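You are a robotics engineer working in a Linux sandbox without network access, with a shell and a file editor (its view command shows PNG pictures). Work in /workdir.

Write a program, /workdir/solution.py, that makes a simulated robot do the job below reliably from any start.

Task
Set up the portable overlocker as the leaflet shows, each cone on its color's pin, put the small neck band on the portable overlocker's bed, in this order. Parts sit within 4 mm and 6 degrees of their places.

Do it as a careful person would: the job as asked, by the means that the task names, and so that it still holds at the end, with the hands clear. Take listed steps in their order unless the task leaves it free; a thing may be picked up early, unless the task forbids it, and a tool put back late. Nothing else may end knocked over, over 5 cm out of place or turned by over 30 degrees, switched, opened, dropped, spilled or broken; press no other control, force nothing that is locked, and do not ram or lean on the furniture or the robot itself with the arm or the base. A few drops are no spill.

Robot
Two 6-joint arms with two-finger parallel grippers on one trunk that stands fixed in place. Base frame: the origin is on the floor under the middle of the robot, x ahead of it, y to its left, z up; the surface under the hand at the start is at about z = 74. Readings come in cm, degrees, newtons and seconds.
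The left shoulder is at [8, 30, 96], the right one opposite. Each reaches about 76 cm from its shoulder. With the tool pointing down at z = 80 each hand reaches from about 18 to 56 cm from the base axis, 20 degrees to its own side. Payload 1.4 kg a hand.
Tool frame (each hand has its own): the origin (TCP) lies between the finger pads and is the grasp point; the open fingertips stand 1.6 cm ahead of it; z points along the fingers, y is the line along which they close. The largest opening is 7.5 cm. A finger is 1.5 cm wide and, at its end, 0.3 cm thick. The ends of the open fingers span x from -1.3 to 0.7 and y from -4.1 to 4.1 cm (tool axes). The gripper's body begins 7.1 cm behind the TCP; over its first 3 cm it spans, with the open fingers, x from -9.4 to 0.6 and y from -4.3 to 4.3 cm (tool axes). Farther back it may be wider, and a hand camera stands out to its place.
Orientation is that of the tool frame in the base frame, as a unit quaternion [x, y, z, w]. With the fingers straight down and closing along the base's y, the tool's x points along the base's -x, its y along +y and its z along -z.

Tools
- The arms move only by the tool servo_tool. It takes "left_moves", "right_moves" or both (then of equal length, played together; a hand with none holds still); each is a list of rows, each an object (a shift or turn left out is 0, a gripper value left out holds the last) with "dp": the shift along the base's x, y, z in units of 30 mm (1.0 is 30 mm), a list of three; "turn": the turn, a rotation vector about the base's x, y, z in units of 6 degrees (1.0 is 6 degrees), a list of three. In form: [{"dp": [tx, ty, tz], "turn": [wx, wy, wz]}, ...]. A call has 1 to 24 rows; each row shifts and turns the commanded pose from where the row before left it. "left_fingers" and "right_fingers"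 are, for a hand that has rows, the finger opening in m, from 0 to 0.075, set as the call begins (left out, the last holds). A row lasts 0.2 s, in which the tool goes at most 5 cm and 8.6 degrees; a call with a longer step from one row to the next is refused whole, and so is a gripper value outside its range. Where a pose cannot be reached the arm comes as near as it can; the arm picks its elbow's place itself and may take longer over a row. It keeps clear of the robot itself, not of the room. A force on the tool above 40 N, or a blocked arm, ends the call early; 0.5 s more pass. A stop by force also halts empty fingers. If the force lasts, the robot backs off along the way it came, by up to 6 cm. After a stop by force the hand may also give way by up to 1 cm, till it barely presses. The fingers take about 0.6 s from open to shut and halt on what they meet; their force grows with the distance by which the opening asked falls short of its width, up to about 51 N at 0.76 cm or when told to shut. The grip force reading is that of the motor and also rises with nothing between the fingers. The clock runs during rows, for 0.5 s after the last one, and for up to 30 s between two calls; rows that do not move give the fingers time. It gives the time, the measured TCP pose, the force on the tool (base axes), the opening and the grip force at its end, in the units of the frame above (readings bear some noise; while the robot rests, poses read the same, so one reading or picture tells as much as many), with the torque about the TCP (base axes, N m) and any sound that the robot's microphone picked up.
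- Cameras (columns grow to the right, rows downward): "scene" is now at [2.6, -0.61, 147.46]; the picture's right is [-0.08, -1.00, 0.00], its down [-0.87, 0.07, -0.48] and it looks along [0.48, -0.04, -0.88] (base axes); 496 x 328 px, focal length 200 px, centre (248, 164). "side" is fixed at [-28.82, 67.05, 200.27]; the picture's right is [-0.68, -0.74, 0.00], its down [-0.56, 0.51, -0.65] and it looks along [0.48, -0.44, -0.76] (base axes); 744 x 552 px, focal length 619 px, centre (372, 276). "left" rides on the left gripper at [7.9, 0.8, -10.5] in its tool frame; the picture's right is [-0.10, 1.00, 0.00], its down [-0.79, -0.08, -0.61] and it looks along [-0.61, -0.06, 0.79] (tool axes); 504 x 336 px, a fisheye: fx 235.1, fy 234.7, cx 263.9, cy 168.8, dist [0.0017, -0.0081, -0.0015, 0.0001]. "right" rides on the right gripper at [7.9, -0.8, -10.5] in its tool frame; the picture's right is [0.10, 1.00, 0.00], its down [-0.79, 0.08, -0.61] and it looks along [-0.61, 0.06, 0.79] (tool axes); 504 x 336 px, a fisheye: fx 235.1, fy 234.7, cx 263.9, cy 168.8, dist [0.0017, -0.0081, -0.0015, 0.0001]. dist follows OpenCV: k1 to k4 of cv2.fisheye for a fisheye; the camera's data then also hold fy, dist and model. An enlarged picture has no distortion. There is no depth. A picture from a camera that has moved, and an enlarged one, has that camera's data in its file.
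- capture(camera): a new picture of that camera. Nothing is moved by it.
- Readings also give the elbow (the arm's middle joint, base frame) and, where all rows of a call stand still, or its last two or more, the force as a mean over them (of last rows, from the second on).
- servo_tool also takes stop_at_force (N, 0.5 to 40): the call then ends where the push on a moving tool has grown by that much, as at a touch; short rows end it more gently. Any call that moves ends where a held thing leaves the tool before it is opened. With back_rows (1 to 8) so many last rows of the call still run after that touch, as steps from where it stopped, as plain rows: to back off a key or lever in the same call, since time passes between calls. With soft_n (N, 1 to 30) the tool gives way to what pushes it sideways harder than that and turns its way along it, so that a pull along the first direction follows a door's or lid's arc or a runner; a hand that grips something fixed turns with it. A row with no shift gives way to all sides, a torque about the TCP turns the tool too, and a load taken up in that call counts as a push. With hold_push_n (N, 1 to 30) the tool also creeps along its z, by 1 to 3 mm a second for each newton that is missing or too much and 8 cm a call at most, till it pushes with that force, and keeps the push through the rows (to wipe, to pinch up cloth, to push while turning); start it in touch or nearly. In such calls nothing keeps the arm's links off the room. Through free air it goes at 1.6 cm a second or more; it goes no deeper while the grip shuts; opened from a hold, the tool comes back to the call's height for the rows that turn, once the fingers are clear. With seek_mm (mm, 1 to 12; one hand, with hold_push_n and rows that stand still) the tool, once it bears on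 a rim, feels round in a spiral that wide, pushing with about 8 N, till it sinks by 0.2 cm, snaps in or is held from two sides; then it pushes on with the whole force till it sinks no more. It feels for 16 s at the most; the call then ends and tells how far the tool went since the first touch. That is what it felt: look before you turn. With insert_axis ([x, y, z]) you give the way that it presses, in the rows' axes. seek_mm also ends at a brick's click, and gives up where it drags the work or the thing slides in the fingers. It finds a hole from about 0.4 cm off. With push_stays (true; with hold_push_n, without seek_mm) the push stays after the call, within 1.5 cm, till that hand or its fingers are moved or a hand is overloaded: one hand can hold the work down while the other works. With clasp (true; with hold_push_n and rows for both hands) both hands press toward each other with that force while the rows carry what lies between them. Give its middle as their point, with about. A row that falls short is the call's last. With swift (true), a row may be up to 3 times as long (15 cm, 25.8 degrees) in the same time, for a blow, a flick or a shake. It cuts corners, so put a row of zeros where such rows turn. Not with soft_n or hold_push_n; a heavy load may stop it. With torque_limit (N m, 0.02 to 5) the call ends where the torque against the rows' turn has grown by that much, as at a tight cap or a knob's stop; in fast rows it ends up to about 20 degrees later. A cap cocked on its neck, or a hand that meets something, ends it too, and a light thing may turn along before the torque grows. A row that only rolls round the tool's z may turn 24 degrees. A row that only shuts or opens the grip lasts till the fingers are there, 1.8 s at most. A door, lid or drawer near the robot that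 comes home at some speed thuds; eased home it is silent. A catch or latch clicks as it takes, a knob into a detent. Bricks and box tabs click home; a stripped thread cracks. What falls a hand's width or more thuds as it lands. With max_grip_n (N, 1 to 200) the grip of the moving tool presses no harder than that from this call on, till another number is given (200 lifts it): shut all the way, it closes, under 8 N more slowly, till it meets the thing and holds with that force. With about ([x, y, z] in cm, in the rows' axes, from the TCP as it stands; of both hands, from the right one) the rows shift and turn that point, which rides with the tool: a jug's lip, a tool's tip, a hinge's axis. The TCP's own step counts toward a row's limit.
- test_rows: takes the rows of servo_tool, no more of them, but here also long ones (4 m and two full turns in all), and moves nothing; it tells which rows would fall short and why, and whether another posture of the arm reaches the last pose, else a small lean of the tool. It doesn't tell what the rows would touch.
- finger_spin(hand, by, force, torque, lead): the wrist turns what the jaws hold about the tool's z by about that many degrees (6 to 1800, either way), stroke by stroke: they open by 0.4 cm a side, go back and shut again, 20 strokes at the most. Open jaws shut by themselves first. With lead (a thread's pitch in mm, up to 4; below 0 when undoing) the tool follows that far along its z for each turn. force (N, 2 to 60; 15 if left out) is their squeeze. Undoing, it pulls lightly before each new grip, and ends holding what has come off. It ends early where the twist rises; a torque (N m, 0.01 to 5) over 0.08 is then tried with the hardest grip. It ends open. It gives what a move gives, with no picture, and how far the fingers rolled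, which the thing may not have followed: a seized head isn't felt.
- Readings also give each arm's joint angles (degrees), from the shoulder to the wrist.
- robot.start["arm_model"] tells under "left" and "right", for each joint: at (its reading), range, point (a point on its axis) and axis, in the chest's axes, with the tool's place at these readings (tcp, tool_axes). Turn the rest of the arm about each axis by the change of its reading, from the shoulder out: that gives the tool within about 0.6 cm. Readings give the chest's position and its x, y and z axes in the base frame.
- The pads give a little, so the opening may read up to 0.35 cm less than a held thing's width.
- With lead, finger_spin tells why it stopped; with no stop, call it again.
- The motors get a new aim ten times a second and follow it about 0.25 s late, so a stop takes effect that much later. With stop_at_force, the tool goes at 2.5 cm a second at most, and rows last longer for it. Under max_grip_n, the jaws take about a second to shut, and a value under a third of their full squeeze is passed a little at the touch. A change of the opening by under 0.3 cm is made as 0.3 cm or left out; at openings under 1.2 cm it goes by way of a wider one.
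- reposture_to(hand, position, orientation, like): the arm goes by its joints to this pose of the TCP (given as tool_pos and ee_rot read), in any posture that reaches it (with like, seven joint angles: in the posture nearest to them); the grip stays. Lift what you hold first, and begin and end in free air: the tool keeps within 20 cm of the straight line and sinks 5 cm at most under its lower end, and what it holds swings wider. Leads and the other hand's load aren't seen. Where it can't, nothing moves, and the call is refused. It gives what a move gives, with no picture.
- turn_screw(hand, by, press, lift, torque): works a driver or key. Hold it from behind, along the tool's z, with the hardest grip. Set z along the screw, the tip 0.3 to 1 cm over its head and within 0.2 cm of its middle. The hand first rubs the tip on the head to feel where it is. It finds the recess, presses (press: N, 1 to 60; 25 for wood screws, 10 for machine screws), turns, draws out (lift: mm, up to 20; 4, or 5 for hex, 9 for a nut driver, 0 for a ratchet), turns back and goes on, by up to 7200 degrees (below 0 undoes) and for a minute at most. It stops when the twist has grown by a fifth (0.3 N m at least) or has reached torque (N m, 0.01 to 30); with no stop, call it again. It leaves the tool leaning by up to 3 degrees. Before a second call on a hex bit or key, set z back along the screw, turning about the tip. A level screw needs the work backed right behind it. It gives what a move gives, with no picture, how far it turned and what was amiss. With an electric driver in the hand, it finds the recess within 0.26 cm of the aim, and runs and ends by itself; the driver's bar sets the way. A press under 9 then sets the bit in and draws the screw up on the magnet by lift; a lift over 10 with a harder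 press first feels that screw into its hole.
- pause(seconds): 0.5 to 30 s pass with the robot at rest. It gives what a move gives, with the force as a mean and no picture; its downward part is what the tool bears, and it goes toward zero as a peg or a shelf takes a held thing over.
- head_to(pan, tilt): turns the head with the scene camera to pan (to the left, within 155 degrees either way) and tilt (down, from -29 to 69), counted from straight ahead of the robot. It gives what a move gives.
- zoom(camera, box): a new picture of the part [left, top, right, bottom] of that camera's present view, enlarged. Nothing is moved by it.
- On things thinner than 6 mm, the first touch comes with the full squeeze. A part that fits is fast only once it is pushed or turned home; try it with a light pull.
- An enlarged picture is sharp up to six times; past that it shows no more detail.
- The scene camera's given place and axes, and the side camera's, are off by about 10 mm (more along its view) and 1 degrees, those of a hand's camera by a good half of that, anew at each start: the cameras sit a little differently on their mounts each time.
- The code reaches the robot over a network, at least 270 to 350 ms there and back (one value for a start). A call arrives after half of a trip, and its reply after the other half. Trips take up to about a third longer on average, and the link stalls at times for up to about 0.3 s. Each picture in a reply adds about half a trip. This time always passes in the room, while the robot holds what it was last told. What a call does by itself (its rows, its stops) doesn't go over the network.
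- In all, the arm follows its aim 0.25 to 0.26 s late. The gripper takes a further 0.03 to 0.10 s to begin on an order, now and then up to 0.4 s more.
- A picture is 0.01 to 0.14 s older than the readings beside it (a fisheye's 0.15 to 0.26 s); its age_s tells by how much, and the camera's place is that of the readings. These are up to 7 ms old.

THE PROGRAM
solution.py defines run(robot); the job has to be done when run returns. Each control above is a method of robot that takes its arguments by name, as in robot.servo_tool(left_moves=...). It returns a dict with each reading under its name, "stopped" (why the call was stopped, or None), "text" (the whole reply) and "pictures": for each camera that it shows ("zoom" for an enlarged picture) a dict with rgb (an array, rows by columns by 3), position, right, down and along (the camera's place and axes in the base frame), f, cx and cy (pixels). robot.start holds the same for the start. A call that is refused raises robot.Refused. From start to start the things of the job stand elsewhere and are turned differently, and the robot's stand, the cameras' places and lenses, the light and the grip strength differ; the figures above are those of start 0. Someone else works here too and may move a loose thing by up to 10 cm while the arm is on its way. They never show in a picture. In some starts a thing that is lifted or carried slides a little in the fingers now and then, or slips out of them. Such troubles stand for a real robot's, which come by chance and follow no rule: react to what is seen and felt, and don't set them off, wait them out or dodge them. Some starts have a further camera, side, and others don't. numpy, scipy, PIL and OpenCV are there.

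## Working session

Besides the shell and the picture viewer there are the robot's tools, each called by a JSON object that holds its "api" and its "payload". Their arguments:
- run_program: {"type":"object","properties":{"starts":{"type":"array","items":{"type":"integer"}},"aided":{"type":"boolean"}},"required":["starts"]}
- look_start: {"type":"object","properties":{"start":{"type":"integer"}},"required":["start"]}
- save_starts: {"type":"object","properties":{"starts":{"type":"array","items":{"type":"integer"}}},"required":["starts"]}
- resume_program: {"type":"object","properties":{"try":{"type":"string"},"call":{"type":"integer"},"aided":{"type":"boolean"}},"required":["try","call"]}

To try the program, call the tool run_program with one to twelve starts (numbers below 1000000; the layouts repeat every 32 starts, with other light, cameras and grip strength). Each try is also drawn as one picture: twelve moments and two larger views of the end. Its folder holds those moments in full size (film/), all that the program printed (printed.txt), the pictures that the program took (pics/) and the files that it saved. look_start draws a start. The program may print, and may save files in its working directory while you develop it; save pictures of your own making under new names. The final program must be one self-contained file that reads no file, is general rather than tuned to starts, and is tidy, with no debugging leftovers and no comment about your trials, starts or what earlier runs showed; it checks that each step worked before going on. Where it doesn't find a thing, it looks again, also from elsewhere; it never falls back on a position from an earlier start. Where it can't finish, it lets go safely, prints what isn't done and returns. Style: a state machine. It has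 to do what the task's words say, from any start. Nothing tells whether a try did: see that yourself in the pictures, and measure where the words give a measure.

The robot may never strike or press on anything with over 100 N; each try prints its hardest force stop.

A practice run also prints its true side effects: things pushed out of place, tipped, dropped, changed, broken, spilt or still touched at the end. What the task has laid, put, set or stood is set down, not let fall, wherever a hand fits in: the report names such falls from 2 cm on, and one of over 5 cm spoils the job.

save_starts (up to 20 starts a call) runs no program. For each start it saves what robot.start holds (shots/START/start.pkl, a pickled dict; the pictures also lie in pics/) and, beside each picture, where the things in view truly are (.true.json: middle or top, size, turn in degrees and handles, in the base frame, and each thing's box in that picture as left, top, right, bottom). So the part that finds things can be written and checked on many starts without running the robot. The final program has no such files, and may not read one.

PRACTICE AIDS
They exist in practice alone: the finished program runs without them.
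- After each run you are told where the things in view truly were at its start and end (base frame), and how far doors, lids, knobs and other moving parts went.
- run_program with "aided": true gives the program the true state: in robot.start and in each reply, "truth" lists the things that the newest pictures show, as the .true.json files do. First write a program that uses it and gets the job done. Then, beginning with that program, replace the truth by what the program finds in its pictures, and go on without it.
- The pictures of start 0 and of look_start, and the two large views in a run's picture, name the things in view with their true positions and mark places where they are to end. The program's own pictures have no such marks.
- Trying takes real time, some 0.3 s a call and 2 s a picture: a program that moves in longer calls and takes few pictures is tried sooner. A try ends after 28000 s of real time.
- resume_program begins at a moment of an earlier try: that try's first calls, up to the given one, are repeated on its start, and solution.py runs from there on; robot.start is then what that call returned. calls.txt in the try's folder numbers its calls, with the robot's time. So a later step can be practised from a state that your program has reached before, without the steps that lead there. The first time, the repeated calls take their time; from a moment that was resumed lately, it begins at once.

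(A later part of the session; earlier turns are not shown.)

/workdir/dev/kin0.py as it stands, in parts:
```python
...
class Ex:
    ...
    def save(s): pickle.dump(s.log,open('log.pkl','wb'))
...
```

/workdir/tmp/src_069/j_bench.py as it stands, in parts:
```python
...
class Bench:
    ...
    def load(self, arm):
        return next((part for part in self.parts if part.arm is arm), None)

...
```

{"api": "run_program", "payload": {"starts": [192,193,194,195,196,197]}}

```text
start 192: the program ran to its end; ended at 1055 s after 630 calls; force stops 0; side effects: none; picture: runs/072_start192/film.png
truly, at the start (base frame, cm): cone holder middle [27.5, 32.8, 76.5], turned 90.0 degrees; thread cone middle [51.5, 24.0, 80.4], turned 90.0 degrees; cone holder middle [27.5, 24.2, 76.5], turned 90.0 degrees; thread cone middle [42.5, 33.0, 80.4], turned 90.0 degrees; cone holder middle [25.2, 41.8, 75.7], turned 60.0 degrees; thread cone middle [56.0, 32.2, 80.4], turned -167.0 degrees; cone holder middle [34.5, 24.2, 76.5], turned 90.0 degrees; thread cone middle [42.5, 24.0, 80.4], turned 90.0 degrees; thread tree middle [52.1, -41.1, 89.0], turned 4.0 degrees; bed extension middle [51.0, -26.2, 78.4], turned -86.0 degrees; trim catcher middle [51.6, -34.4, 76.8], turned 4.0 degrees; small neck band middle [31.5, -29.3, 74.2], its own corners [[28.0, -37.2, 74.1], [34.6, -37.3, 74.1], [34.9, -37.2, 74.2], [28.3, -37.2, 74.3]], 55% lying open; portable overlocker's bed top [31.7, -3.3, 83.5], turned 0.0 degrees; cone board middle [40.0, 28.5, 75.1], turned -90.0 degrees; fittings board middle [51.5, -33.4, 76.0], turned -86.0 degrees; grey cardigan middle [54.5, 50.9, 76.8], its own corners (two of the hem, then the upper outer ends) [[55.3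, 58.3, 74.3], [61.5, 43.0, 74.3], [54.4, 45.4, 74.5], [48.8, 51.1, 74.2]], the middle of its top edge [60.3, 53.6, 74.2], 16% lying open
truly, at the end (base frame, cm): cone holder middle [37.6, 13.6, 79.2], turned 59.0 degrees; thread cone middle [30.5, 13.6, 83.5], turned 61.0 degrees; cone holder middle [47.9, 13.6, 79.2], turned 100.0 degrees; thread cone middle [37.7, 13.6, 83.5], turned 65.0 degrees; cone holder middle [30.6, 13.7, 79.2], turned 1.0 degrees; thread cone middle [48.0, 13.6, 83.5], turned 168.0 degrees; cone holder middle [54.9, 13.7, 79.2], turned 82.0 degrees; thread cone middle [55.1, 13.5, 83.5], turned 82.0 degrees; thread tree middle [42.8, 13.7, 91.7], turned 0.0 degrees; bed extension middle [29.5, -3.3, 79.8], turned 0.0 degrees; trim catcher middle [52.4, -16.2, 77.2], turned 0.0 degrees; small neck band middle [32.8, -3.8, 84.0], its own corners [[28.4, -11.1, 83.6], [35.0, -11.9, 83.6], [34.8, -11.8, 83.8], [28.3, -11.1, 83.8]], 52% lying open; portable overlocker's bed top [31.7, -3.3, 83.5], turned 0.0 degrees
all done

start 193: the program ran to its end; ended at 806 s after 387 calls; force stops 0; side effects: none; picture: runs/072_start193/film.png
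truly, at the start (base frame, cm): cone holder middle [22.5, 17.8, 76.5], turned 90.0 degrees; thread cone middle [47.0, 13.3, 80.4], turned -133.0 degrees; cone holder middle [22.5, 9.2, 76.5], turned 90.0 degrees; thread cone middle [37.5, 18.0, 80.4], turned 90.0 degrees; cone holder middle [20.5, 26.1, 75.7], turned -107.0 degrees; thread cone middle [57.5, 16.9, 79.6], turned 151.0 degrees; cone holder middle [29.5, 9.2, 76.5], turned 90.0 degrees; thread cone middle [37.5, 9.0, 80.4], turned 90.0 degrees; thread tree middle [49.3, -55.2, 89.0], turned 0.0 degrees; bed extension middle [49.3, -40.2, 78.4], turned -90.0 degrees; trim catcher middle [49.3, -48.4, 76.8], turned 0.0 degrees; small neck band middle [26.5, -44.3, 74.2], its own corners [[23.0, -52.2, 74.1], [29.6, -52.3, 74.1], [29.9, -52.2, 74.2], [23.3, -52.2, 74.3]], 55% lying open; portable overlocker's bed top [26.7, -18.3, 83.5], turned 0.0 degrees; grey cardigan middle [49.5, 35.9, 76.8], its own corners (two of the hem, then the upper outer ends) [[50.3, 43.3, 74.3], [56.5, 28.0, 74.3], [49.4, 30.4, 74.5], [43.8, 36.1, 74.2]], the middle of its top edge [55.3, 38.6, 74.2], 16% lying open; fittings board middle [49.3, -47.4, 76.0], turned -90.0 degrees; cone board middle [35.0, 13.5, 75.1], turned -90.0 degrees
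truly, at the end (base frame, cm): cone holder middle [32.6, -1.3, 79.2], turned 125.0 degrees; thread cone middle [47.0, 13.3, 80.4], turned -133.0 degrees; cone holder middle [43.0, -1.3, 79.2], turned 45.0 degrees; thread cone middle [37.5, 18.0, 80.4], turned 90.0 degrees; cone holder middle [28.1, 16.0, 77.2], turned -115.0 degrees; thread cone middle [57.5, 16.9, 79.6], turned 151.0 degrees; cone holder middle [50.0, -1.3, 79.2], turned 8.0 degrees; thread cone middle [37.5, 9.0, 80.4], turned 90.0 degrees; thread tree middle [49.3, -55.2, 89.0], turned 0.0 degrees; bed extension middle [24.6, -18.4, 79.8], turned 0.0 degrees; trim catcher middle [47.4, -31.1, 77.2], turned -180.0 degrees; small neck band middle [26.5, -44.3, 74.2], its own corners [[23.0, -52.2, 74.1], [29.6, -52.3, 74.1], [29.9, -52.2, 74.2], [23.3, -52.2, 74.3]], 55% lying open; portable overlocker's bed top [26.7, -18.3, 83.5], turned 0.0 degrees
setback: the left arm did not arrive
setback: the cone holder is not where it was
setback: the left arm did not arrive
setback: no way to bring the cone holder to its place
setback: no way to bring the cone holder to its place
setback: no way to bring the cone holder to its place
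setback: no way to bring the cone holder to its place
setback: no way to bring the cone holder to its place
setback: no way to bring the cone holder to its place
setback: no way to bring the cone holder to its place
setback: no way to bring the cone holder to its place
not done: cone holder, blue cone, green cone, red cone, yellow cone, thread tree, neck band

start 194: the program ran to its end; ended at 926 s after 576 calls; force stops 0; side effects: none; picture: runs/072_start194/film.png
truly, at the start (base frame, cm): cone holder middle [27.3, 33.0, 76.5], turned 89.0 degrees; thread cone middle [59.0, 32.9, 79.6], turned -93.0 degrees; cone holder middle [27.2, 24.4, 76.5], turned 89.0 degrees; thread cone middle [42.3, 33.0, 80.4], turned 89.0 degrees; cone holder middle [29.0, 41.8, 75.7], turned -55.0 degrees; thread cone middle [59.5, 24.5, 79.6], turned 59.0 degrees; cone holder middle [34.2, 24.3, 76.5], turned 89.0 degrees; thread cone middle [42.2, 24.0, 80.4], turned 89.0 degrees; thread tree middle [50.9, -40.9, 89.0], turned -2.0 degrees; bed extension middle [51.3, -25.9, 78.4], turned -92.0 degrees; trim catcher middle [51.1, -34.1, 76.8], turned -2.0 degrees; small neck band middle [31.5, -29.3, 74.2], its own corners [[28.0, -37.2, 74.1], [34.6, -37.3, 74.1], [34.9, -37.2, 74.2], [28.3, -37.2, 74.3]], 55% lying open; portable overlocker's bed top [31.7, -3.3, 83.5], turned 0.0 degrees; cone board middle [39.8, 28.5, 75.1], turned -91.0 degrees; fittings board middle [51.1, -33.1, 76.0], turned -92.0 degrees; grey cardigan middle [54.5, 50.9, 76.8], its own corners (two of the hem, then the upper outer ends) [[55.3, 58.3, 74.3], [61.5, 43.0, 74.3], [54.4, 45.4, 74.5], [48.8, 51.1, 74.2]], the middle of its top edge [60.3, 53.6, 74.2], 16%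 lying open
truly, at the end (base frame, cm): cone holder middle [30.6, 13.7, 79.2], turned 30.0 degrees; thread cone middle [30.7, 13.7, 83.5], turned -133.0 degrees; cone holder middle [37.6, 13.7, 79.2], turned 99.0 degrees; thread cone middle [37.6, 13.6, 83.5], turned 59.0 degrees; cone holder middle [48.0, 13.7, 79.2], turned -90.0 degrees; thread cone middle [48.1, 13.6, 83.5], turned 46.0 degrees; cone holder middle [55.0, 13.7, 79.2], turned 82.0 degrees; thread cone middle [55.1, 13.5, 83.5], turned 82.0 degrees; thread tree middle [42.7, 13.8, 91.7], turned 0.0 degrees; bed extension middle [29.6, -3.3, 79.8], turned 0.0 degrees; trim catcher middle [52.4, -16.2, 77.2], turned 0.0 degrees; small neck band middle [31.5, -2.8, 84.7], its own corners [[34.3, 4.6, 83.9], [29.7, 4.7, 83.6], [29.3, 4.9, 84.7], [34.6, 5.0, 84.9]], 47% lying open; portable overlocker's bed top [31.7, -3.3, 83.5], turned 0.0 degrees
all done

start 195: the program ran to its end; ended at 1107 s after 661 calls; force stops 0; side effects: none; picture: runs/072_start195/film.png
truly, at the start (base frame, cm): cone holder middle [32.5, 27.8, 76.5], turned 90.0 degrees; thread cone middle [56.5, 19.0, 80.4], turned 90.0 degrees; cone holder middle [32.5, 19.2, 76.5], turned 90.0 degrees; thread cone middle [47.5, 28.0, 80.4], turned 90.0 degrees; cone holder middle [30.5, 36.6, 75.7], turned 58.0 degrees; thread cone middle [64.8, 18.4, 79.6], turned 161.0 degrees; cone holder middle [39.5, 19.2, 76.5], turned 90.0 degrees; thread cone middle [47.5, 19.0, 80.4], turned 90.0 degrees; thread tree middle [58.9, -46.6, 89.0], turned 9.0 degrees; bed extension middle [56.5, -31.9, 78.4], turned -81.0 degrees; trim catcher middle [57.8, -40.0, 76.8], turned 9.0 degrees; small neck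 band middle [36.5, -34.3, 74.2], its own corners [[33.0, -42.2, 74.1], [39.6, -42.3, 74.1], [39.9, -42.2, 74.2], [33.3, -42.2, 74.3]], 55% lying open; portable overlocker's bed top [36.7, -8.3, 83.5], turned 0.0 degrees; cone board middle [45.0, 23.5, 75.1], turned -90.0 degrees; fittings board middle [57.7, -39.0, 76.0], turned -81.0 degrees; grey cardigan middle [59.5, 45.9, 76.8], its own corners (two of the hem, then the upper outer ends) [[60.3, 53.3, 74.3], [66.5, 38.0, 74.3], [59.4, 40.4, 74.5], [53.8, 46.1, 74.2]], the middle of its top edge [65.3, 48.6, 74.2], 16% lying open
truly, at the end (base frame, cm): cone holder middle [42.5, 8.6, 79.2], turned 75.0 degrees; thread cone middle [35.6, 8.6, 83.5], turned 70.0 degrees; cone holder middle [52.9, 8.7, 79.2], turned 89.0 degrees; thread cone middle [42.5, 8.6, 83.5], turned 55.0 degrees; cone holder middle [35.6, 8.7, 79.2], turned 17.0 degrees; thread cone middle [52.9, 8.5, 83.5], turned 153.0 degrees; cone holder middle [60.0, 8.7, 79.2], turned 96.0 degrees; thread cone middle [60.1, 8.6, 83.5], turned 86.0 degrees; thread tree middle [47.7, 8.7, 91.7], turned 0.0 degrees; bed extension middle [34.5, -8.3, 79.8], turned 0.0 degrees; trim catcher middle [57.4, -21.2, 77.2], turned 0.0 degrees; small neck band middle [38.6, -8.2, 84.1], its own corners [[41.7, 0.2, 84.3], [35.4, -0.6, 83.6], [31.1, -3.7, 83.5], [36.7, -0.3, 84.2]], 67% lying open; portable overlocker's bed top [36.7, -8.3, 83.5], turned 0.0 degrees
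all done

start 196: the program ran to its end; ended at 1034 s after 575 calls; force stops 0; side effects: none; picture: runs/072_start196/film.png
truly, at the start (base frame, cm): cone holder middle [22.5, 17.8, 76.5], turned 90.0 degrees; thread cone middle [55.5, 18.6, 79.6], turned 91.0 degrees; cone holder middle [22.5, 9.2, 76.5], turned 90.0 degrees; thread cone middle [38.6, 17.6, 80.4], turned -33.0 degrees; cone holder middle [30.5, 23.1, 76.2], turned 5.0 degrees; thread cone middle [46.5, 18.0, 80.4], turned 90.0 degrees; cone holder middle [29.5, 9.2, 76.5], turned 90.0 degrees; thread cone middle [37.5, 9.0, 80.4], turned 90.0 degrees; thread tree middle [45.9, -55.3, 89.0], turned -3.0 degrees; bed extension middle [46.8, -40.4, 78.4], turned -93.0 degrees; trim catcher middle [49.9, -48.2, 76.8], turned -10.0 degrees; small neck band middle [26.5, -44.3, 74.2], its own corners [[23.0, -52.2, 74.1], [29.6, -52.3, 74.1], [29.9, -52.2, 74.2], [23.3, -52.2, 74.3]], 55% lying open; portable overlocker's bed top [26.7, -18.3, 83.5], turned 0.0 degrees; grey cardigan middle [49.5, 35.9, 76.8], its own corners (two of the hem, then the upper outer ends) [[50.3, 43.3, 74.3], [56.5, 28.0, 74.3], [49.4, 30.4, 74.5], [43.8, 36.1, 74.2]], the middle of its top edge [55.3, 38.6, 74.2], 16% lying open; fittings board middle [46.4, -47.6, 76.0], turned -93.0 degrees; cone board middle [35.0, 13.5, 75.1], turned -90.0 degrees
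truly, at the end (base frame, cm): cone holder middle [32.5, -1.4, 79.2], turned 135.0 degrees; thread cone middle [25.6, -1.5, 83.5], turned 42.0 degrees; cone holder middle [25.5, -1.3, 79.2], turned 85.0 degrees; thread cone middle [32.6, -1.3, 83.5], turned -63.0 degrees; cone holder middle [50.0, -1.3, 79.2], turned 30.0 degrees; thread cone middle [42.9, -1.3, 83.5], turned 65.0 degrees; cone holder middle [43.0, -1.3, 79.2], turned -14.0 degrees; thread cone middle [50.2, -1.2, 83.5], turned 65.0 degrees; thread tree middle [37.8, -0.7, 91.7], turned 0.0 degrees; bed extension middle [24.5, -18.3, 79.8], turned 0.0 degrees; trim catcher middle [47.4, -31.2, 77.2], turned -180.0 degrees; small neck band middle [26.0, -17.9, 84.2], its own corners [[30.5, -10.8, 83.6], [24.2, -9.2, 83.6], [26.5, -10.5, 83.8], [32.6, -12.8, 83.6]], 59% lying open; portable overlocker's bed top [26.7, -18.3, 83.5], turned 0.0 degrees
all done

start 197: the program ran to its end; ended at 1084 s after 599 calls; force stops 0; side effects: none; picture: runs/072_start197/film.png
truly, at the start (base frame, cm): cone holder middle [22.2, 17.1, 76.5], turned 91.0 degrees; thread cone middle [46.4, 8.7, 80.4], turned 91.0 degrees; cone holder middle [22.4, 8.5, 76.5], turned 91.0 degrees; thread cone middle [34.5, 16.9, 80.4], turned 16.0 degrees; cone holder middle [35.7, 26.6, 75.7], turned -146.0 degrees; thread cone middle [50.0, 16.8, 80.4], turned 143.0 degrees; cone holder middle [29.4, 8.7, 76.5], turned 91.0 degrees; thread cone middle [37.4, 8.6, 80.4], turned 91.0 degrees; thread tree middle [46.0, -55.6, 89.0], turned 0.0 degrees; bed extension middle [45.9, -40.7, 78.4], turned -90.0 degrees; trim catcher middle [54.1, -48.4, 76.8], turned -165.0 degrees; small neck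 band middle [26.5, -44.3, 74.2], its own corners [[23.0, -52.2, 74.1], [29.6, -52.3, 74.1], [29.9, -52.2, 74.2], [23.3, -52.2, 74.3]], 55% lying open; portable overlocker's bed top [26.7, -18.3, 83.5], turned 0.0 degrees; grey cardigan middle [49.5, 35.9, 76.8], its own corners (two of the hem, then the upper outer ends) [[50.3, 43.3, 74.3], [56.5, 28.0, 74.3], [49.4, 30.4, 74.5], [43.8, 36.1, 74.2]], the middle of its top edge [55.3, 38.6, 74.2], 16% lying open; cone board middle [34.8, 13.0, 75.1], turned -89.0 degrees; orange shorts middle [47.5, -69.5, 78.2], its own corners (two of the hem, then the upper outer ends) [[42.7, -66.7, 74.1], [46.1, -75.1, 74.1], [51.3, -71.9, 74.4], [51.2, -67.0, 74.1]], the middle of its top edge [54.9, -67.5, 74.2], 19% lying open
truly, at the end (base frame, cm): cone holder middle [25.5, -1.3, 79.2], turned 51.0 degrees; thread cone middle [25.7, -1.4, 83.5], turned 65.0 degrees; cone holder middle [32.6, -1.3, 79.2], turned 135.0 degrees; thread cone middle [32.5, -1.4, 83.5], turned -13.0 degrees; cone holder middle [49.9, -1.3, 79.2], turned -157.0 degrees; thread cone middle [43.1, -1.4, 83.5], turned 112.0 degrees; cone holder middle [43.0, -1.3, 79.2], turned -18.0 degrees; thread cone middle [50.1, -1.2, 83.5], turned 70.0 degrees; thread tree middle [37.7, -1.6, 91.7], turned -1.0 degrees; bed extension middle [24.5, -18.4, 79.8], turned 0.0 degrees; trim catcher middle [47.4, -31.2, 77.2], turned 0.0 degrees; small neck band middle [25.6, -17.9, 84.7], its own corners [[27.6, -10.1, 83.6], [23.0, -10.3, 83.6], [22.3, -10.6, 84.7], [27.6, -10.0, 84.2]], 47% lying open; portable overlocker's bed top [26.7, -18.3, 83.5], turned 0.0 degrees
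setback: the hand did not get to the cone holder
all done
```

View /workdir/runs/072_start193/film.png

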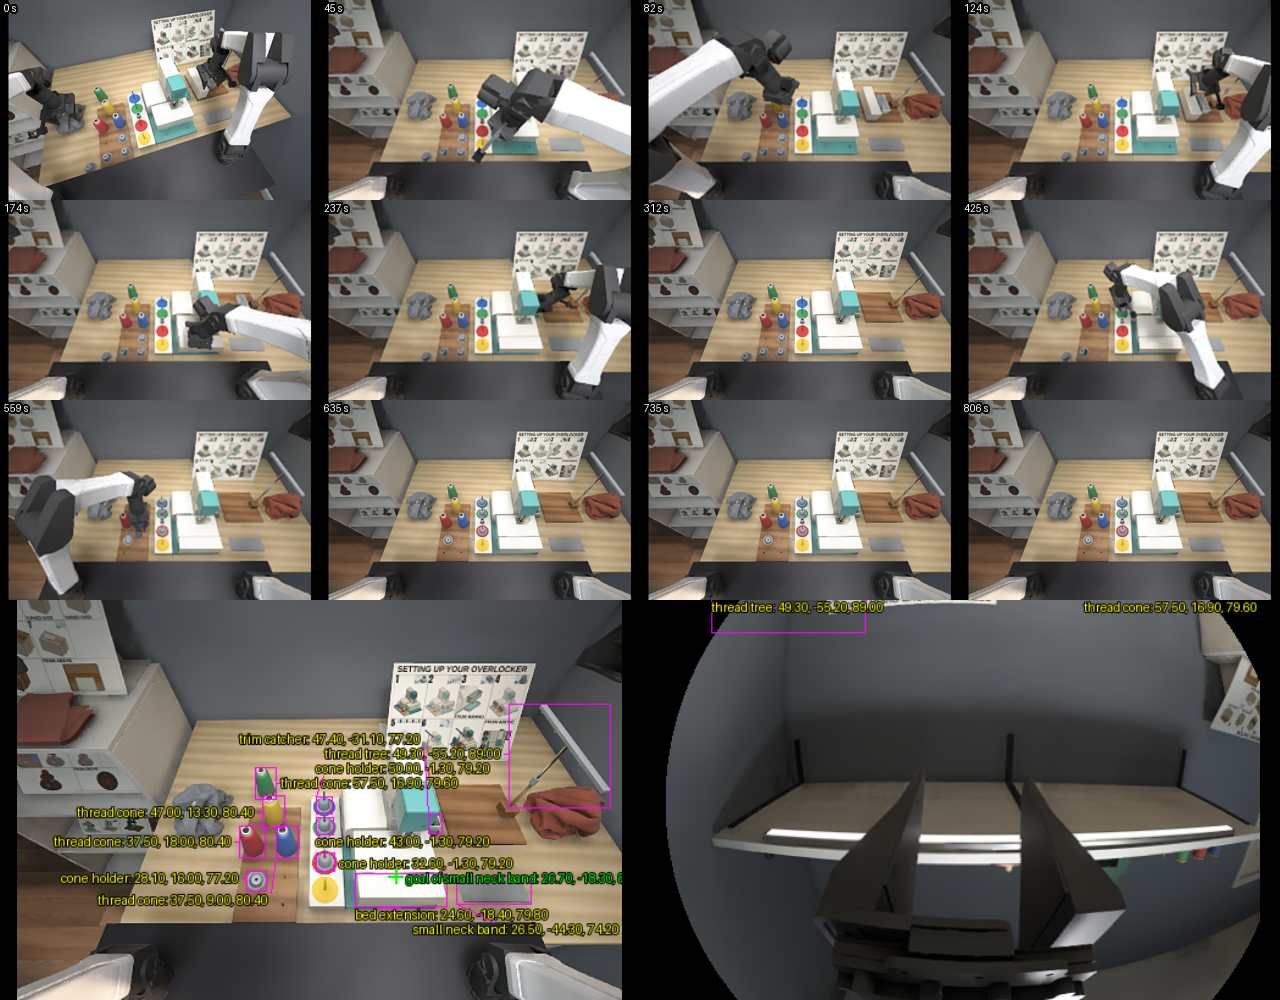

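```bash
cd /workdir; ls runs/072_start193; ls runs/072_start193/pics | grep png | tr '\n' ' ' | tail -c 2600; echo; cat runs/072_start193/calls.txt | sed -n 225,330p | awk '{printf "%s:%s:%s ", $1,$2,$4}'; ls dev; cat dev/build.py
```

```text
calls.txt
film
film.png
pics
printed.txt
solution.py
037_right.png 039_right.png 042_right.png 044_right.png 050_left.png 052_left.png 055_left.png 057_left.png 060_left.png 062_left.png 065_left.png 067_left.png 069_left.png 072_left.png 074_left.png 080_right.png 084_right.png 087_right.png 093_right.png 097_right.png 099_right.png 100_right.png 103_right.png 104_zoom.png 107_right.png 109_right.png 110_zoom.png 119_right.png 120_zoom.png 122_right.png 124_right.png 125_zoom.png 128_scene.png 129_zoom.png 130_zoom.png 131_zoom.png 132_zoom.png 133_zoom.png 134_zoom.png 138_right.png 140_right.png 142_right.png 145_right.png 149_right.png 151_right.png 155_right.png 157_right.png 158_right.png 160_right.png 161_zoom.png 165_right.png 167_right.png 168_zoom.png 170_right.png 172_right.png 173_zoom.png 183_right.png 185_right.png 186_zoom.png 188_scene.png 189_zoom.png 190_zoom.png 191_zoom.png 192_zoom.png 193_zoom.png 194_zoom.png 197_left.png 200_left.png 202_left.png 206_left.png 212_scene.png 213_zoom.png 214_zoom.png 215_zoom.png 216_zoom.png 217_zoom.png 218_zoom.png 221_right.png 223_right.png 226_right.png 228_right.png 233_right.png 235_right.png 239_right.png 242_right.png 252_right.png 254_right.png 255_zoom.png 257_scene.png 258_zoom.png 259_zoom.png 260_zoom.png 261_zoom.png 262_zoom.png 263_zoom.png 267_right.png 269_right.png 274_right.png 276_right.png 278_right.png 282_right.png 293_right.png 294_zoom.png 296_scene.png 297_zoom.png 298_zoom.png 299_zoom.png 300_zoom.png 301_zoom.png 302_zoom.png 305_left.png 307_left.png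 311_left.png 314_left.png 318_left.png 327_left.png 329_zoom.png 331_scene.png 332_zoom.png 333_zoom.png 334_zoom.png 335_zoom.png 336_zoom.png 337_zoom.png 340_left.png 342_left.png 344_left.png 347_scene.png 348_zoom.png 349_zoom.png 350_zoom.png 351_zoom.png 352_zoom.png 353_zoom.png 356_left.png 358_left.png 360_left.png 362_left.png 366_left.png 372_scene.png 373_zoom.png 374_zoom.png 375_zoom.png 376_zoom.png 377_zoom.png 378_zoom.png 379_scene.png 380_zoom.png 381_zoom.png 382_zoom.png 383_zoom.png 384_zoom.png 385_zoom.png 386_scene.png 387_zoom.png 388_zoom.png 389_zoom.png 390_zoom.png 391_zoom.png 392_zoom.png 393_scene.png 394_zoom.png 395_zoom.png 396_zoom.png 397_zoom.png 398_zoom.png 399_zoom.png 400_scene.png 401_zoom.png 402_zoom.png 403_zoom.png 404_zoom.png 405_zoom.png 406_zoom.png 407_scene.png 408_zoom.png 409_zoom.png 410_zoom.png 411_zoom.png 412_zoom.png 413_zoom.png 414_scene.png 415_zoom.png 416_zoom.png 417_zoom.png 418_zoom.png 419_zoom.png 420_zoom.png 421_scene.png 422_zoom.png 423_zoom.png 424_zoom.png 425_zoom.png 426_zoom.png 427_zoom.png 
225:382.1:zoom 226:382.6:zoom 227:383.1:zoom 228:383.6:zoom 229:387.9:servo_tool 230:391.3:servo_tool 231:394.6:servo_tool 232:394.9:capture 233:397.7:servo_tool 234:398.0:capture 235:400.1:servo_tool 236:402.8:servo_tool 237:404.4:servo_tool 238:404.8:capture 239:406.2:pause 240:406.6:capture 241:410.9:servo_tool 242:411.3:capture 243:412.8:servo_tool 244:413.8:servo_tool 245:414.8:servo_tool 246:415.2:capture 247:416.4:servo_tool 248:417.5:servo_tool 249:418.6:servo_tool 250:422.8:servo_tool 251:424.9:servo_tool 252:430.2:servo_tool 253:432.2:servo_tool 254:433.8:servo_tool 255:435.9:servo_tool 256:436.2:capture 257:436.8:zoom 258:442.7:servo_tool 259:443.1:capture 260:443.6:zoom 261:444.0:zoom 262:444.5:zoom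 263:445.0:zoom 264:445.5:zoom 265:445.9:zoom 266:450.7:servo_tool 267:455.6:servo_tool 268:455.9:capture 269:458.9:servo_tool 270:459.3:capture 271:461.4:servo_tool 272:464.3:servo_tool 273:466.0:servo_tool 274:466.3:capture 275:471.7:servo_tool 276:472.0:capture 277:473.6:servo_tool 278:474.6:servo_tool 279:475.6:servo_tool 280:476.0:capture 281:477.3:servo_tool 282:478.4:servo_tool 283:483.0:servo_tool 284:485.0:servo_tool 285:490.2:servo_tool 286:492.2:servo_tool 287:494.3:servo_tool 288:496.4:servo_tool 289:496.8:capture 290:497.4:zoom 291:502.8:servo_tool 292:503.1:capture 293:503.6:zoom 294:504.1:zoom 295:504.6:zoom 296:505.1:zoom 297:505.6:zoom 298:506.0:zoom 299:509.6:servo_tool 300:514.3:servo_tool 301:514.7:capture 302:516.2:pause 303:516.5:capture 304:519.5:servo_tool 305:519.9:capture 306:522.0:servo_tool 307:526.6:servo_tool 308:527.0:capture 309:527.5:zoom 310:528.0:zoom 311:528.6:zoom 312:529.1:zoom 313:529.7:zoom 314:530.2:zoom 315:535.2:servo_tool 316:540.0:servo_tool 317:540.4:capture 318:541.9:pause 319:542.2:capture 320:545.1:servo_tool 321:545.4:capture 322:546.9:pause 323:547.3:capture 324:549.5:servo_tool 325:552.2:servo_tool 326:553.8:servo_tool 327:554.2:capture 328:558.8:servo_tool 329:560.6:pause 330:563.0:servo_tool aid.py
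arm1.py
arm2.py
ba1.py
ba2.py
bands.py
bench.py
bias.py
build.py
catch.py
chk.py
dbg.py
ed.py
feas.py
feas2.py
fing1.py
grip0.py
kin0.py
lg
lib.py
mach0.py
mbench.py
mk
mont.py
off.py
pfit.py
pick0.py
reheld.py
replay.py
slips.py
sm
sv.py
sv2.py
sv3.py
svtest.py
tab.py
tab2.py
tr.py
unused.py
view0.py
wt.py
wt2.py
x1.py
x10.py
x11.py
x12.py
x13.py
x2.py
x3.py
x4.py
x5.py
x6.py
x7.py
x8.py
x9.py
x_board.py
x_cfg.py
x_cor.py
x_drop.py
x_ext.py
x_faces.py
x_first.py
x_plumb.py
x_rel.py
x_rock.py
x_slip.py
x_wig.py
import glob,sys,base64,pickle
s=''.join(open(f).read() for f in sorted(glob.glob('/workdir/src/[a-z]_*.py')))
for f in sys.argv[1:]:
    if '@' in f:
        run,call=f.split('@'); d=glob.glob(f'/workdir/runs/{run}*')[0]
        st=pickle.load(open('/workdir/shots/0/start.pkl','rb')); st={k:v for k,v in st.items() if k.startswith(('left','right','pictures'))}
        st['pictures']={k:{**v,'rgb':v['rgb'][:40,:40].copy()} for k,v in st['pictures'].items() if k in('left','right')}
        s+=f'\nRESUME=({call},{base64.b64encode(open(f"{d}/snap{call}.pkl","rb").read())})\nRESUME_START=pickle.loads(base64.b64decode({base64.b64encode(pickle.dumps(st))}))\n'
    else: s+='\n\n'+open('/workdir/dev/'+f+'.py').read()
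open('/workdir/solution.py','w').write(s); compile(s,'solution.py','exec'); print(s.count('\n'),'lines',len(s)//1000,'kB')
```

```bash
cd /workdir && python -c "
from PIL import Image
d='runs/072_start193/pics/'
ims=[Image.open(d+n+'.png') for n in ('340_left','344_left','356_left','360_left','362_left','366_left')]
W,H=ims[0].size
o=Image.new('RGB',(3*W,2*H))
for i,m in enumerate(ims): o.paste(m,((i%3)*W,(i//3)*H))
o.save('tmp/v.png')
import json,numpy as np
out=[]
for base in (331,347,372):
  for n in range(base+1,base+7):
    j=json.load(open(d+f'{n}_zoom.json')); im=Image.open(d+f'{n}_zoom.png')
    R=np.array([j['right'],j['down'],j['along']]); l=R@(np.array([26,17,76.5])-j['position']); u,v=l[0]/l[2]*j['f']+j['cx'],l[1]/l[2]*j['f']+j['cy']
    if 60<u<im.size[0]-60 and 60<v<im.size[1]-60:
        out.append(im.crop((int(u-125),int(v-125),int(u+125),int(v+125))).resize((500,500),Image.LANCZOS)); break
    print(n,im.size,u,v)
o=Image.new('RGB',(1500,500))
for i,m in enumerate(out): o.paste(m,(i*500,0))
o.save('tmp/v2.png')
"; cat dev/dbg.py
```

```text
332 (496, 328) 581.3806817927688 522.7294679167481
333 (496, 328) 85.78532785758091 522.7294804889685
334 (496, 328) -409.7146721424191 522.7294804889685
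335 (496, 328) 581.8430134793306 194.92058692016226
348 (496, 328) 581.2853278575809 522.7294804889685
349 (496, 328) 85.78532785758091 522.7294804889685
350 (496, 328) -409.7146721424191 522.7294804889685
351 (496, 328) 581.8430134793306 194.92058692016226
373 (496, 328) 581.2853278575809 522.7294804889685
374 (496, 328) 85.78532785758091 522.7294804889685
375 (496, 328) -409.7146721424191 522.7294804889685
376 (496, 328) 581.8430134793306 194.92058692016226
import pickle,time,traceback,os
np.set_printoptions(suppress=True,precision=2,linewidth=200)
T0=time.time(); DBG={'n':0,'truth':None,'calls':0}; LOGF=open('log.txt','w')
def say(*a): print(f'[{DBG["calls"]}|{DBG.get("clock",0):.0f}|{time.time()-T0:.0f}]',*a,flush=True,file=LOGF)
_call=Rig.call
def call(self,control,**kw):
    try: r=_call(self,control,**kw)
    except Exception as e: say('REFUSED',control,e); raise
    DBG['calls']+=1; DBG['clock']=r.get('clock',DBG.get('clock',0))
    if r.get('truth') and r.get('pictures'): DBG['truth']=r['truth']
    if r.get('stopped'): say('STOPPED',str(r['stopped'])[:110])
    if 'sound' in r.get('text','').lower(): say('SOUND',[l for l in r['text'].split('\n') if 'sound' in l.lower()])
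    DBG['last']=r
    return r
Rig.call=call
def overlay(pic,bodies,tag,others=(),scale=2):
    im=cv2.resize((255*(pic.rgb[...,::-1]/255.)**.75).astype(np.uint8),None,fx=scale,fy=scale,interpolation=cv2.INTER_CUBIC)
    for b in bodies:
        e=Edges(pic,b,[o for o in bodies if o is not b]+list(others),b.pose.p)
        for u,w in zip(e.pixels,e.crease):
            cv2.circle(im,tuple(np.round(((u+.5)*scale-.5)*8).astype(int)),6,(255,255,0) if w else (255,0,255),-1,cv2.LINE_AA,3)
    cv2.imwrite(f'o{DBG["calls"]:04d}_{tag}.jpg',im,[1,85])
def true_machine():
    for t in DBG['truth'] or []:
        if 'top' in t: DBG['M']=upright(t['top'],t['yaw'])@Pose((11,17,-9.5))
    return DBG.get('M')
def versus(bench,part):
    M=true_machine()
    if M is None: return ''
    mine=bench.machine.pose.local(part.middle); C=[t for t in DBG['truth'] if t['name'].split()[-1]==part.name.split()[-1] and 'centre' in t]
    if not C: return 'untold'
    t=min(C,key=lambda t:norm(M.local(t['centre'])-mine))
    return f"err {mine-M.local(t['centre'])} true tilt {t.get('tilt')} yaw {t.get('yaw')}"
_refit=Bench.refit
def refit(self,part,pictures,cov,search=True,widen=False,pivot=None):
    b=part.pose; q=_refit(self,part,pictures,cov,search,widen,pivot); d=b.twist_to(part.pose)
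    say(f'refit {part.name} q{q:.2f} at',self.machine.pose.local(part.pose.p),f't{part.pose.tilt:.1f} y{part.pose.yaw:.1f} d{norm(d[:3]):.2f}/{norm(d[3:]):.1f}',versus(self,part))
    for i,p in enumerate(pictures): overlay(p,[part.body,self.machine],part.name.split()[-1]+str(i),self.things(part))
    return q
Bench.refit=refit
_learn=Arm.learn
def learn(self,pic,lm,others):
    b=self.tool; f=_learn(self,pic,lm,others); d=b.twist_to(self.tool)
    if f<.5 or norm(d[:3])>.3 or norm(d[3:])>.6 or not self.calibrated: say(f'learn {self.name} q{f:.2f} n{DBG["fit"].agreed:.0f}',d if f else '')
    if not self.calibrated: overlay(pic,[lm],'cal',others,1)
    return f
Arm.learn=learn
_fm=Arm.find_mount
def fm(self,pic):
    q,m=_fm(self,pic); say(f'mount {self.name} q{q:.2f}',self.given_mount.twist_to(m),pic.white); return q,m
Arm.find_mount=fm
_survey=Bench.survey
def survey(self,*a):
    p=_survey(self,*a); overlay(p,[self.machine]+[q.body for q in self.parts if q.pose],'survey',scale=1)
    lost=[q.name for q in self.parts if not q.pose]; say('survey M',self.machine.pose.p,f'{self.machine.pose.yaw:.1f}','lost',lost,'heaps',len(self.heaps))
    return p
Bench.survey=survey
_ex=Bench.examine
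def examine(self,part):
    b=part.pose; _ex(self,part); say('examined',b(part.kind.middle),f't{b.tilt:.0f} ->',part.middle,f't{part.pose.tilt:.0f} z',part.pose.R[:,2],versus(self,part))
Bench.examine=examine
_sh=shows_holes
def shows_holes(p,pose):
    r=_sh(p,pose); say('holes',r,f'facing {unit(p.pose.p-pose.p)@pose.R[:,2]:.2f}'); overlay(p,[Body(extension_shapes(),pose)],'under'); return r
_lower=Hands.lower
def lower(self,part,goal,force,least):
    b=goal.local(part.pose.p); h=_lower(self,part,goal,force,least); say(f'lower F{force} from {b} h {h:.2f}',goal.local(part.pose.p)[:2],np.round(DBG['last'].get(part.arm.name+'_force',0))); return h
Hands.lower=lower
_bs=Hands.bare_share
def bare_share(self,part):
    r=_bs(self,part); say('BARE',round(float(r),2),[(t['centre'],t['tilt']) for t in DBG['truth'] or [] if 'fittings' in t['name']]); return r
Hands.bare_share=bare_share
_grip=Hands.grip
def grip(self,part,arm,grasp,hold):
    try: _grip(self,part,arm,grasp,hold)
    finally: say('grip',arm.opening,'of',grasp.width)
Hands.grip=grip
_follow=Arm.follow
def follow(self,path,speed):
    ok=_follow(self,path,speed)
    if not ok: say('MISS joints',self.joints,'path',np.round(path).astype(int).tolist(),txt(DBG['last']))
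    return ok
Arm.follow=follow
_bring=Bench.bring
def bring(self,part,tool):
    t=time.process_time(); _bring(self,part,tool); d=part.arm.tool.p-tool.p; t=time.process_time()-t
    if norm(d[:2])>.8 or t>3: say('bring aside',d,f'{t:.0f}s')
Bench.bring=bring
def traced(name):
    f=getattr(Job,name)
    def g(self):
        if name not in('plan','survey'): say('==',name.upper(),self.step.name)
        try: r=f(self)
        except Setback as e: say('!! SETBACK',e); raise
        except Exception as e: say('!! SETBACK EXC',traceback.format_exc()); raise
        if name=='plan' and r not in(State.SEARCH,State.EXAMINE):
            l=self.leg; d=lambda s:s and f'{s.cost:.1f}(t{angle_between(s.tool.R[:,2],-Z):.0f} h{heading(s.tool.R[:,2]):.0f})'
            say(f'== PLAN {self.step.name} {l.cost:.1f} {l.arm.name} w{l.grasp.width}',self.part.pose.p,d(l.pick),d(l.place),'final' if l.final else f'via {l.target.p} {l.target.yaw:.0f}/{l.target.tilt:.0f}','air' if l.taker else '','yield' if self.hands.heaps_yield else '')
        return r
    setattr(Job,name,g)
for _s in State:
    if _s is not State.END: traced(_s.name.lower())
def txt(r): return (r['text'].split('clock')[0]+'|'+r['text'].split('head pan')[1][20:]).replace('\n',' ')[:600]
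FITS=[]; _fit=fit_pose
def fit_pose(body,pictures,covariance,others=(),pivot=None,search=True,thorough=False):
    pics=[(int(p.rgb.sum()),p.pose,p.white,list(p.blockers)) for p in pictures]
    f=DBG['fit']=_fit(body,pictures,covariance,others,pivot,search,thorough)
    if pictures[0].rgb.shape[1]<600 and len(FITS)<400: FITS.append(dict(call=DBG['calls'],pics=pics,body=body,cov=covariance,others=list(others),pivot=pivot,search=search,fit=f,truth=DBG['truth']))
    return f
def dump():
    import sys,types
    m=types.ModuleType(__name__); m.__dict__.update(globals()); sys.modules[__name__]=m
    pickle.dump(FITS,open('fits.pkl','wb'))
_run=run
def run(robot):
    try: _run(robot)
    finally: dump(); print(f'real {time.time()-T0:.0f}s, cpu {time.process_time():.0f}s, {DBG["calls"]} calls, {__import__("resource").getrusage(0).ru_maxrss>>10} MB')
SETBACKS_A_STEP=int(7)
import io,base64
def snapshot(job):
    import sys,types
    m=types.ModuleType(__name__); m.__dict__.update(globals()); sys.modules[__name__]=m
    kinds=[s.kind for s in job.steps]
    class P(pickle.Pickler):
        def persistent_id(s,o):
            if o is job.robot: return 'robot'
            if isinstance(o,Kind): return kinds.index(o)
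    with open(f'snap{DBG["calls"]}.pkl','wb') as f: P(f).dump(job.__dict__)
def restore(job,data):
    kinds=[s.kind for s in job.steps]; robot=job.robot
    class U(pickle.Unpickler):
        def persistent_load(s,k): return robot if k=='robot' else kinds[k]
        def find_class(s,m,n): return globals()[n] if n in globals() and not m.startswith(('numpy','scipy','builtins','copyreg')) else super().find_class(m,n)
    job.__dict__.update(U(io.BytesIO(data)).load())
_plan=Job.plan
def plan(self):
    snapshot(self); return _plan(self)
Job.plan=plan
RESUME=None
_init=Job.__init__
def init(self,robot):
    if RESUME is None: return _init(self,robot)
    class Fake: start=RESUME_START
    _init(self,Fake); self.robot=robot; restore(self,base64.b64decode(RESUME[1])); DBG['calls']=RESUME[0]
    Job.start=lambda self:State.PLAN
Job.__init__=init
```

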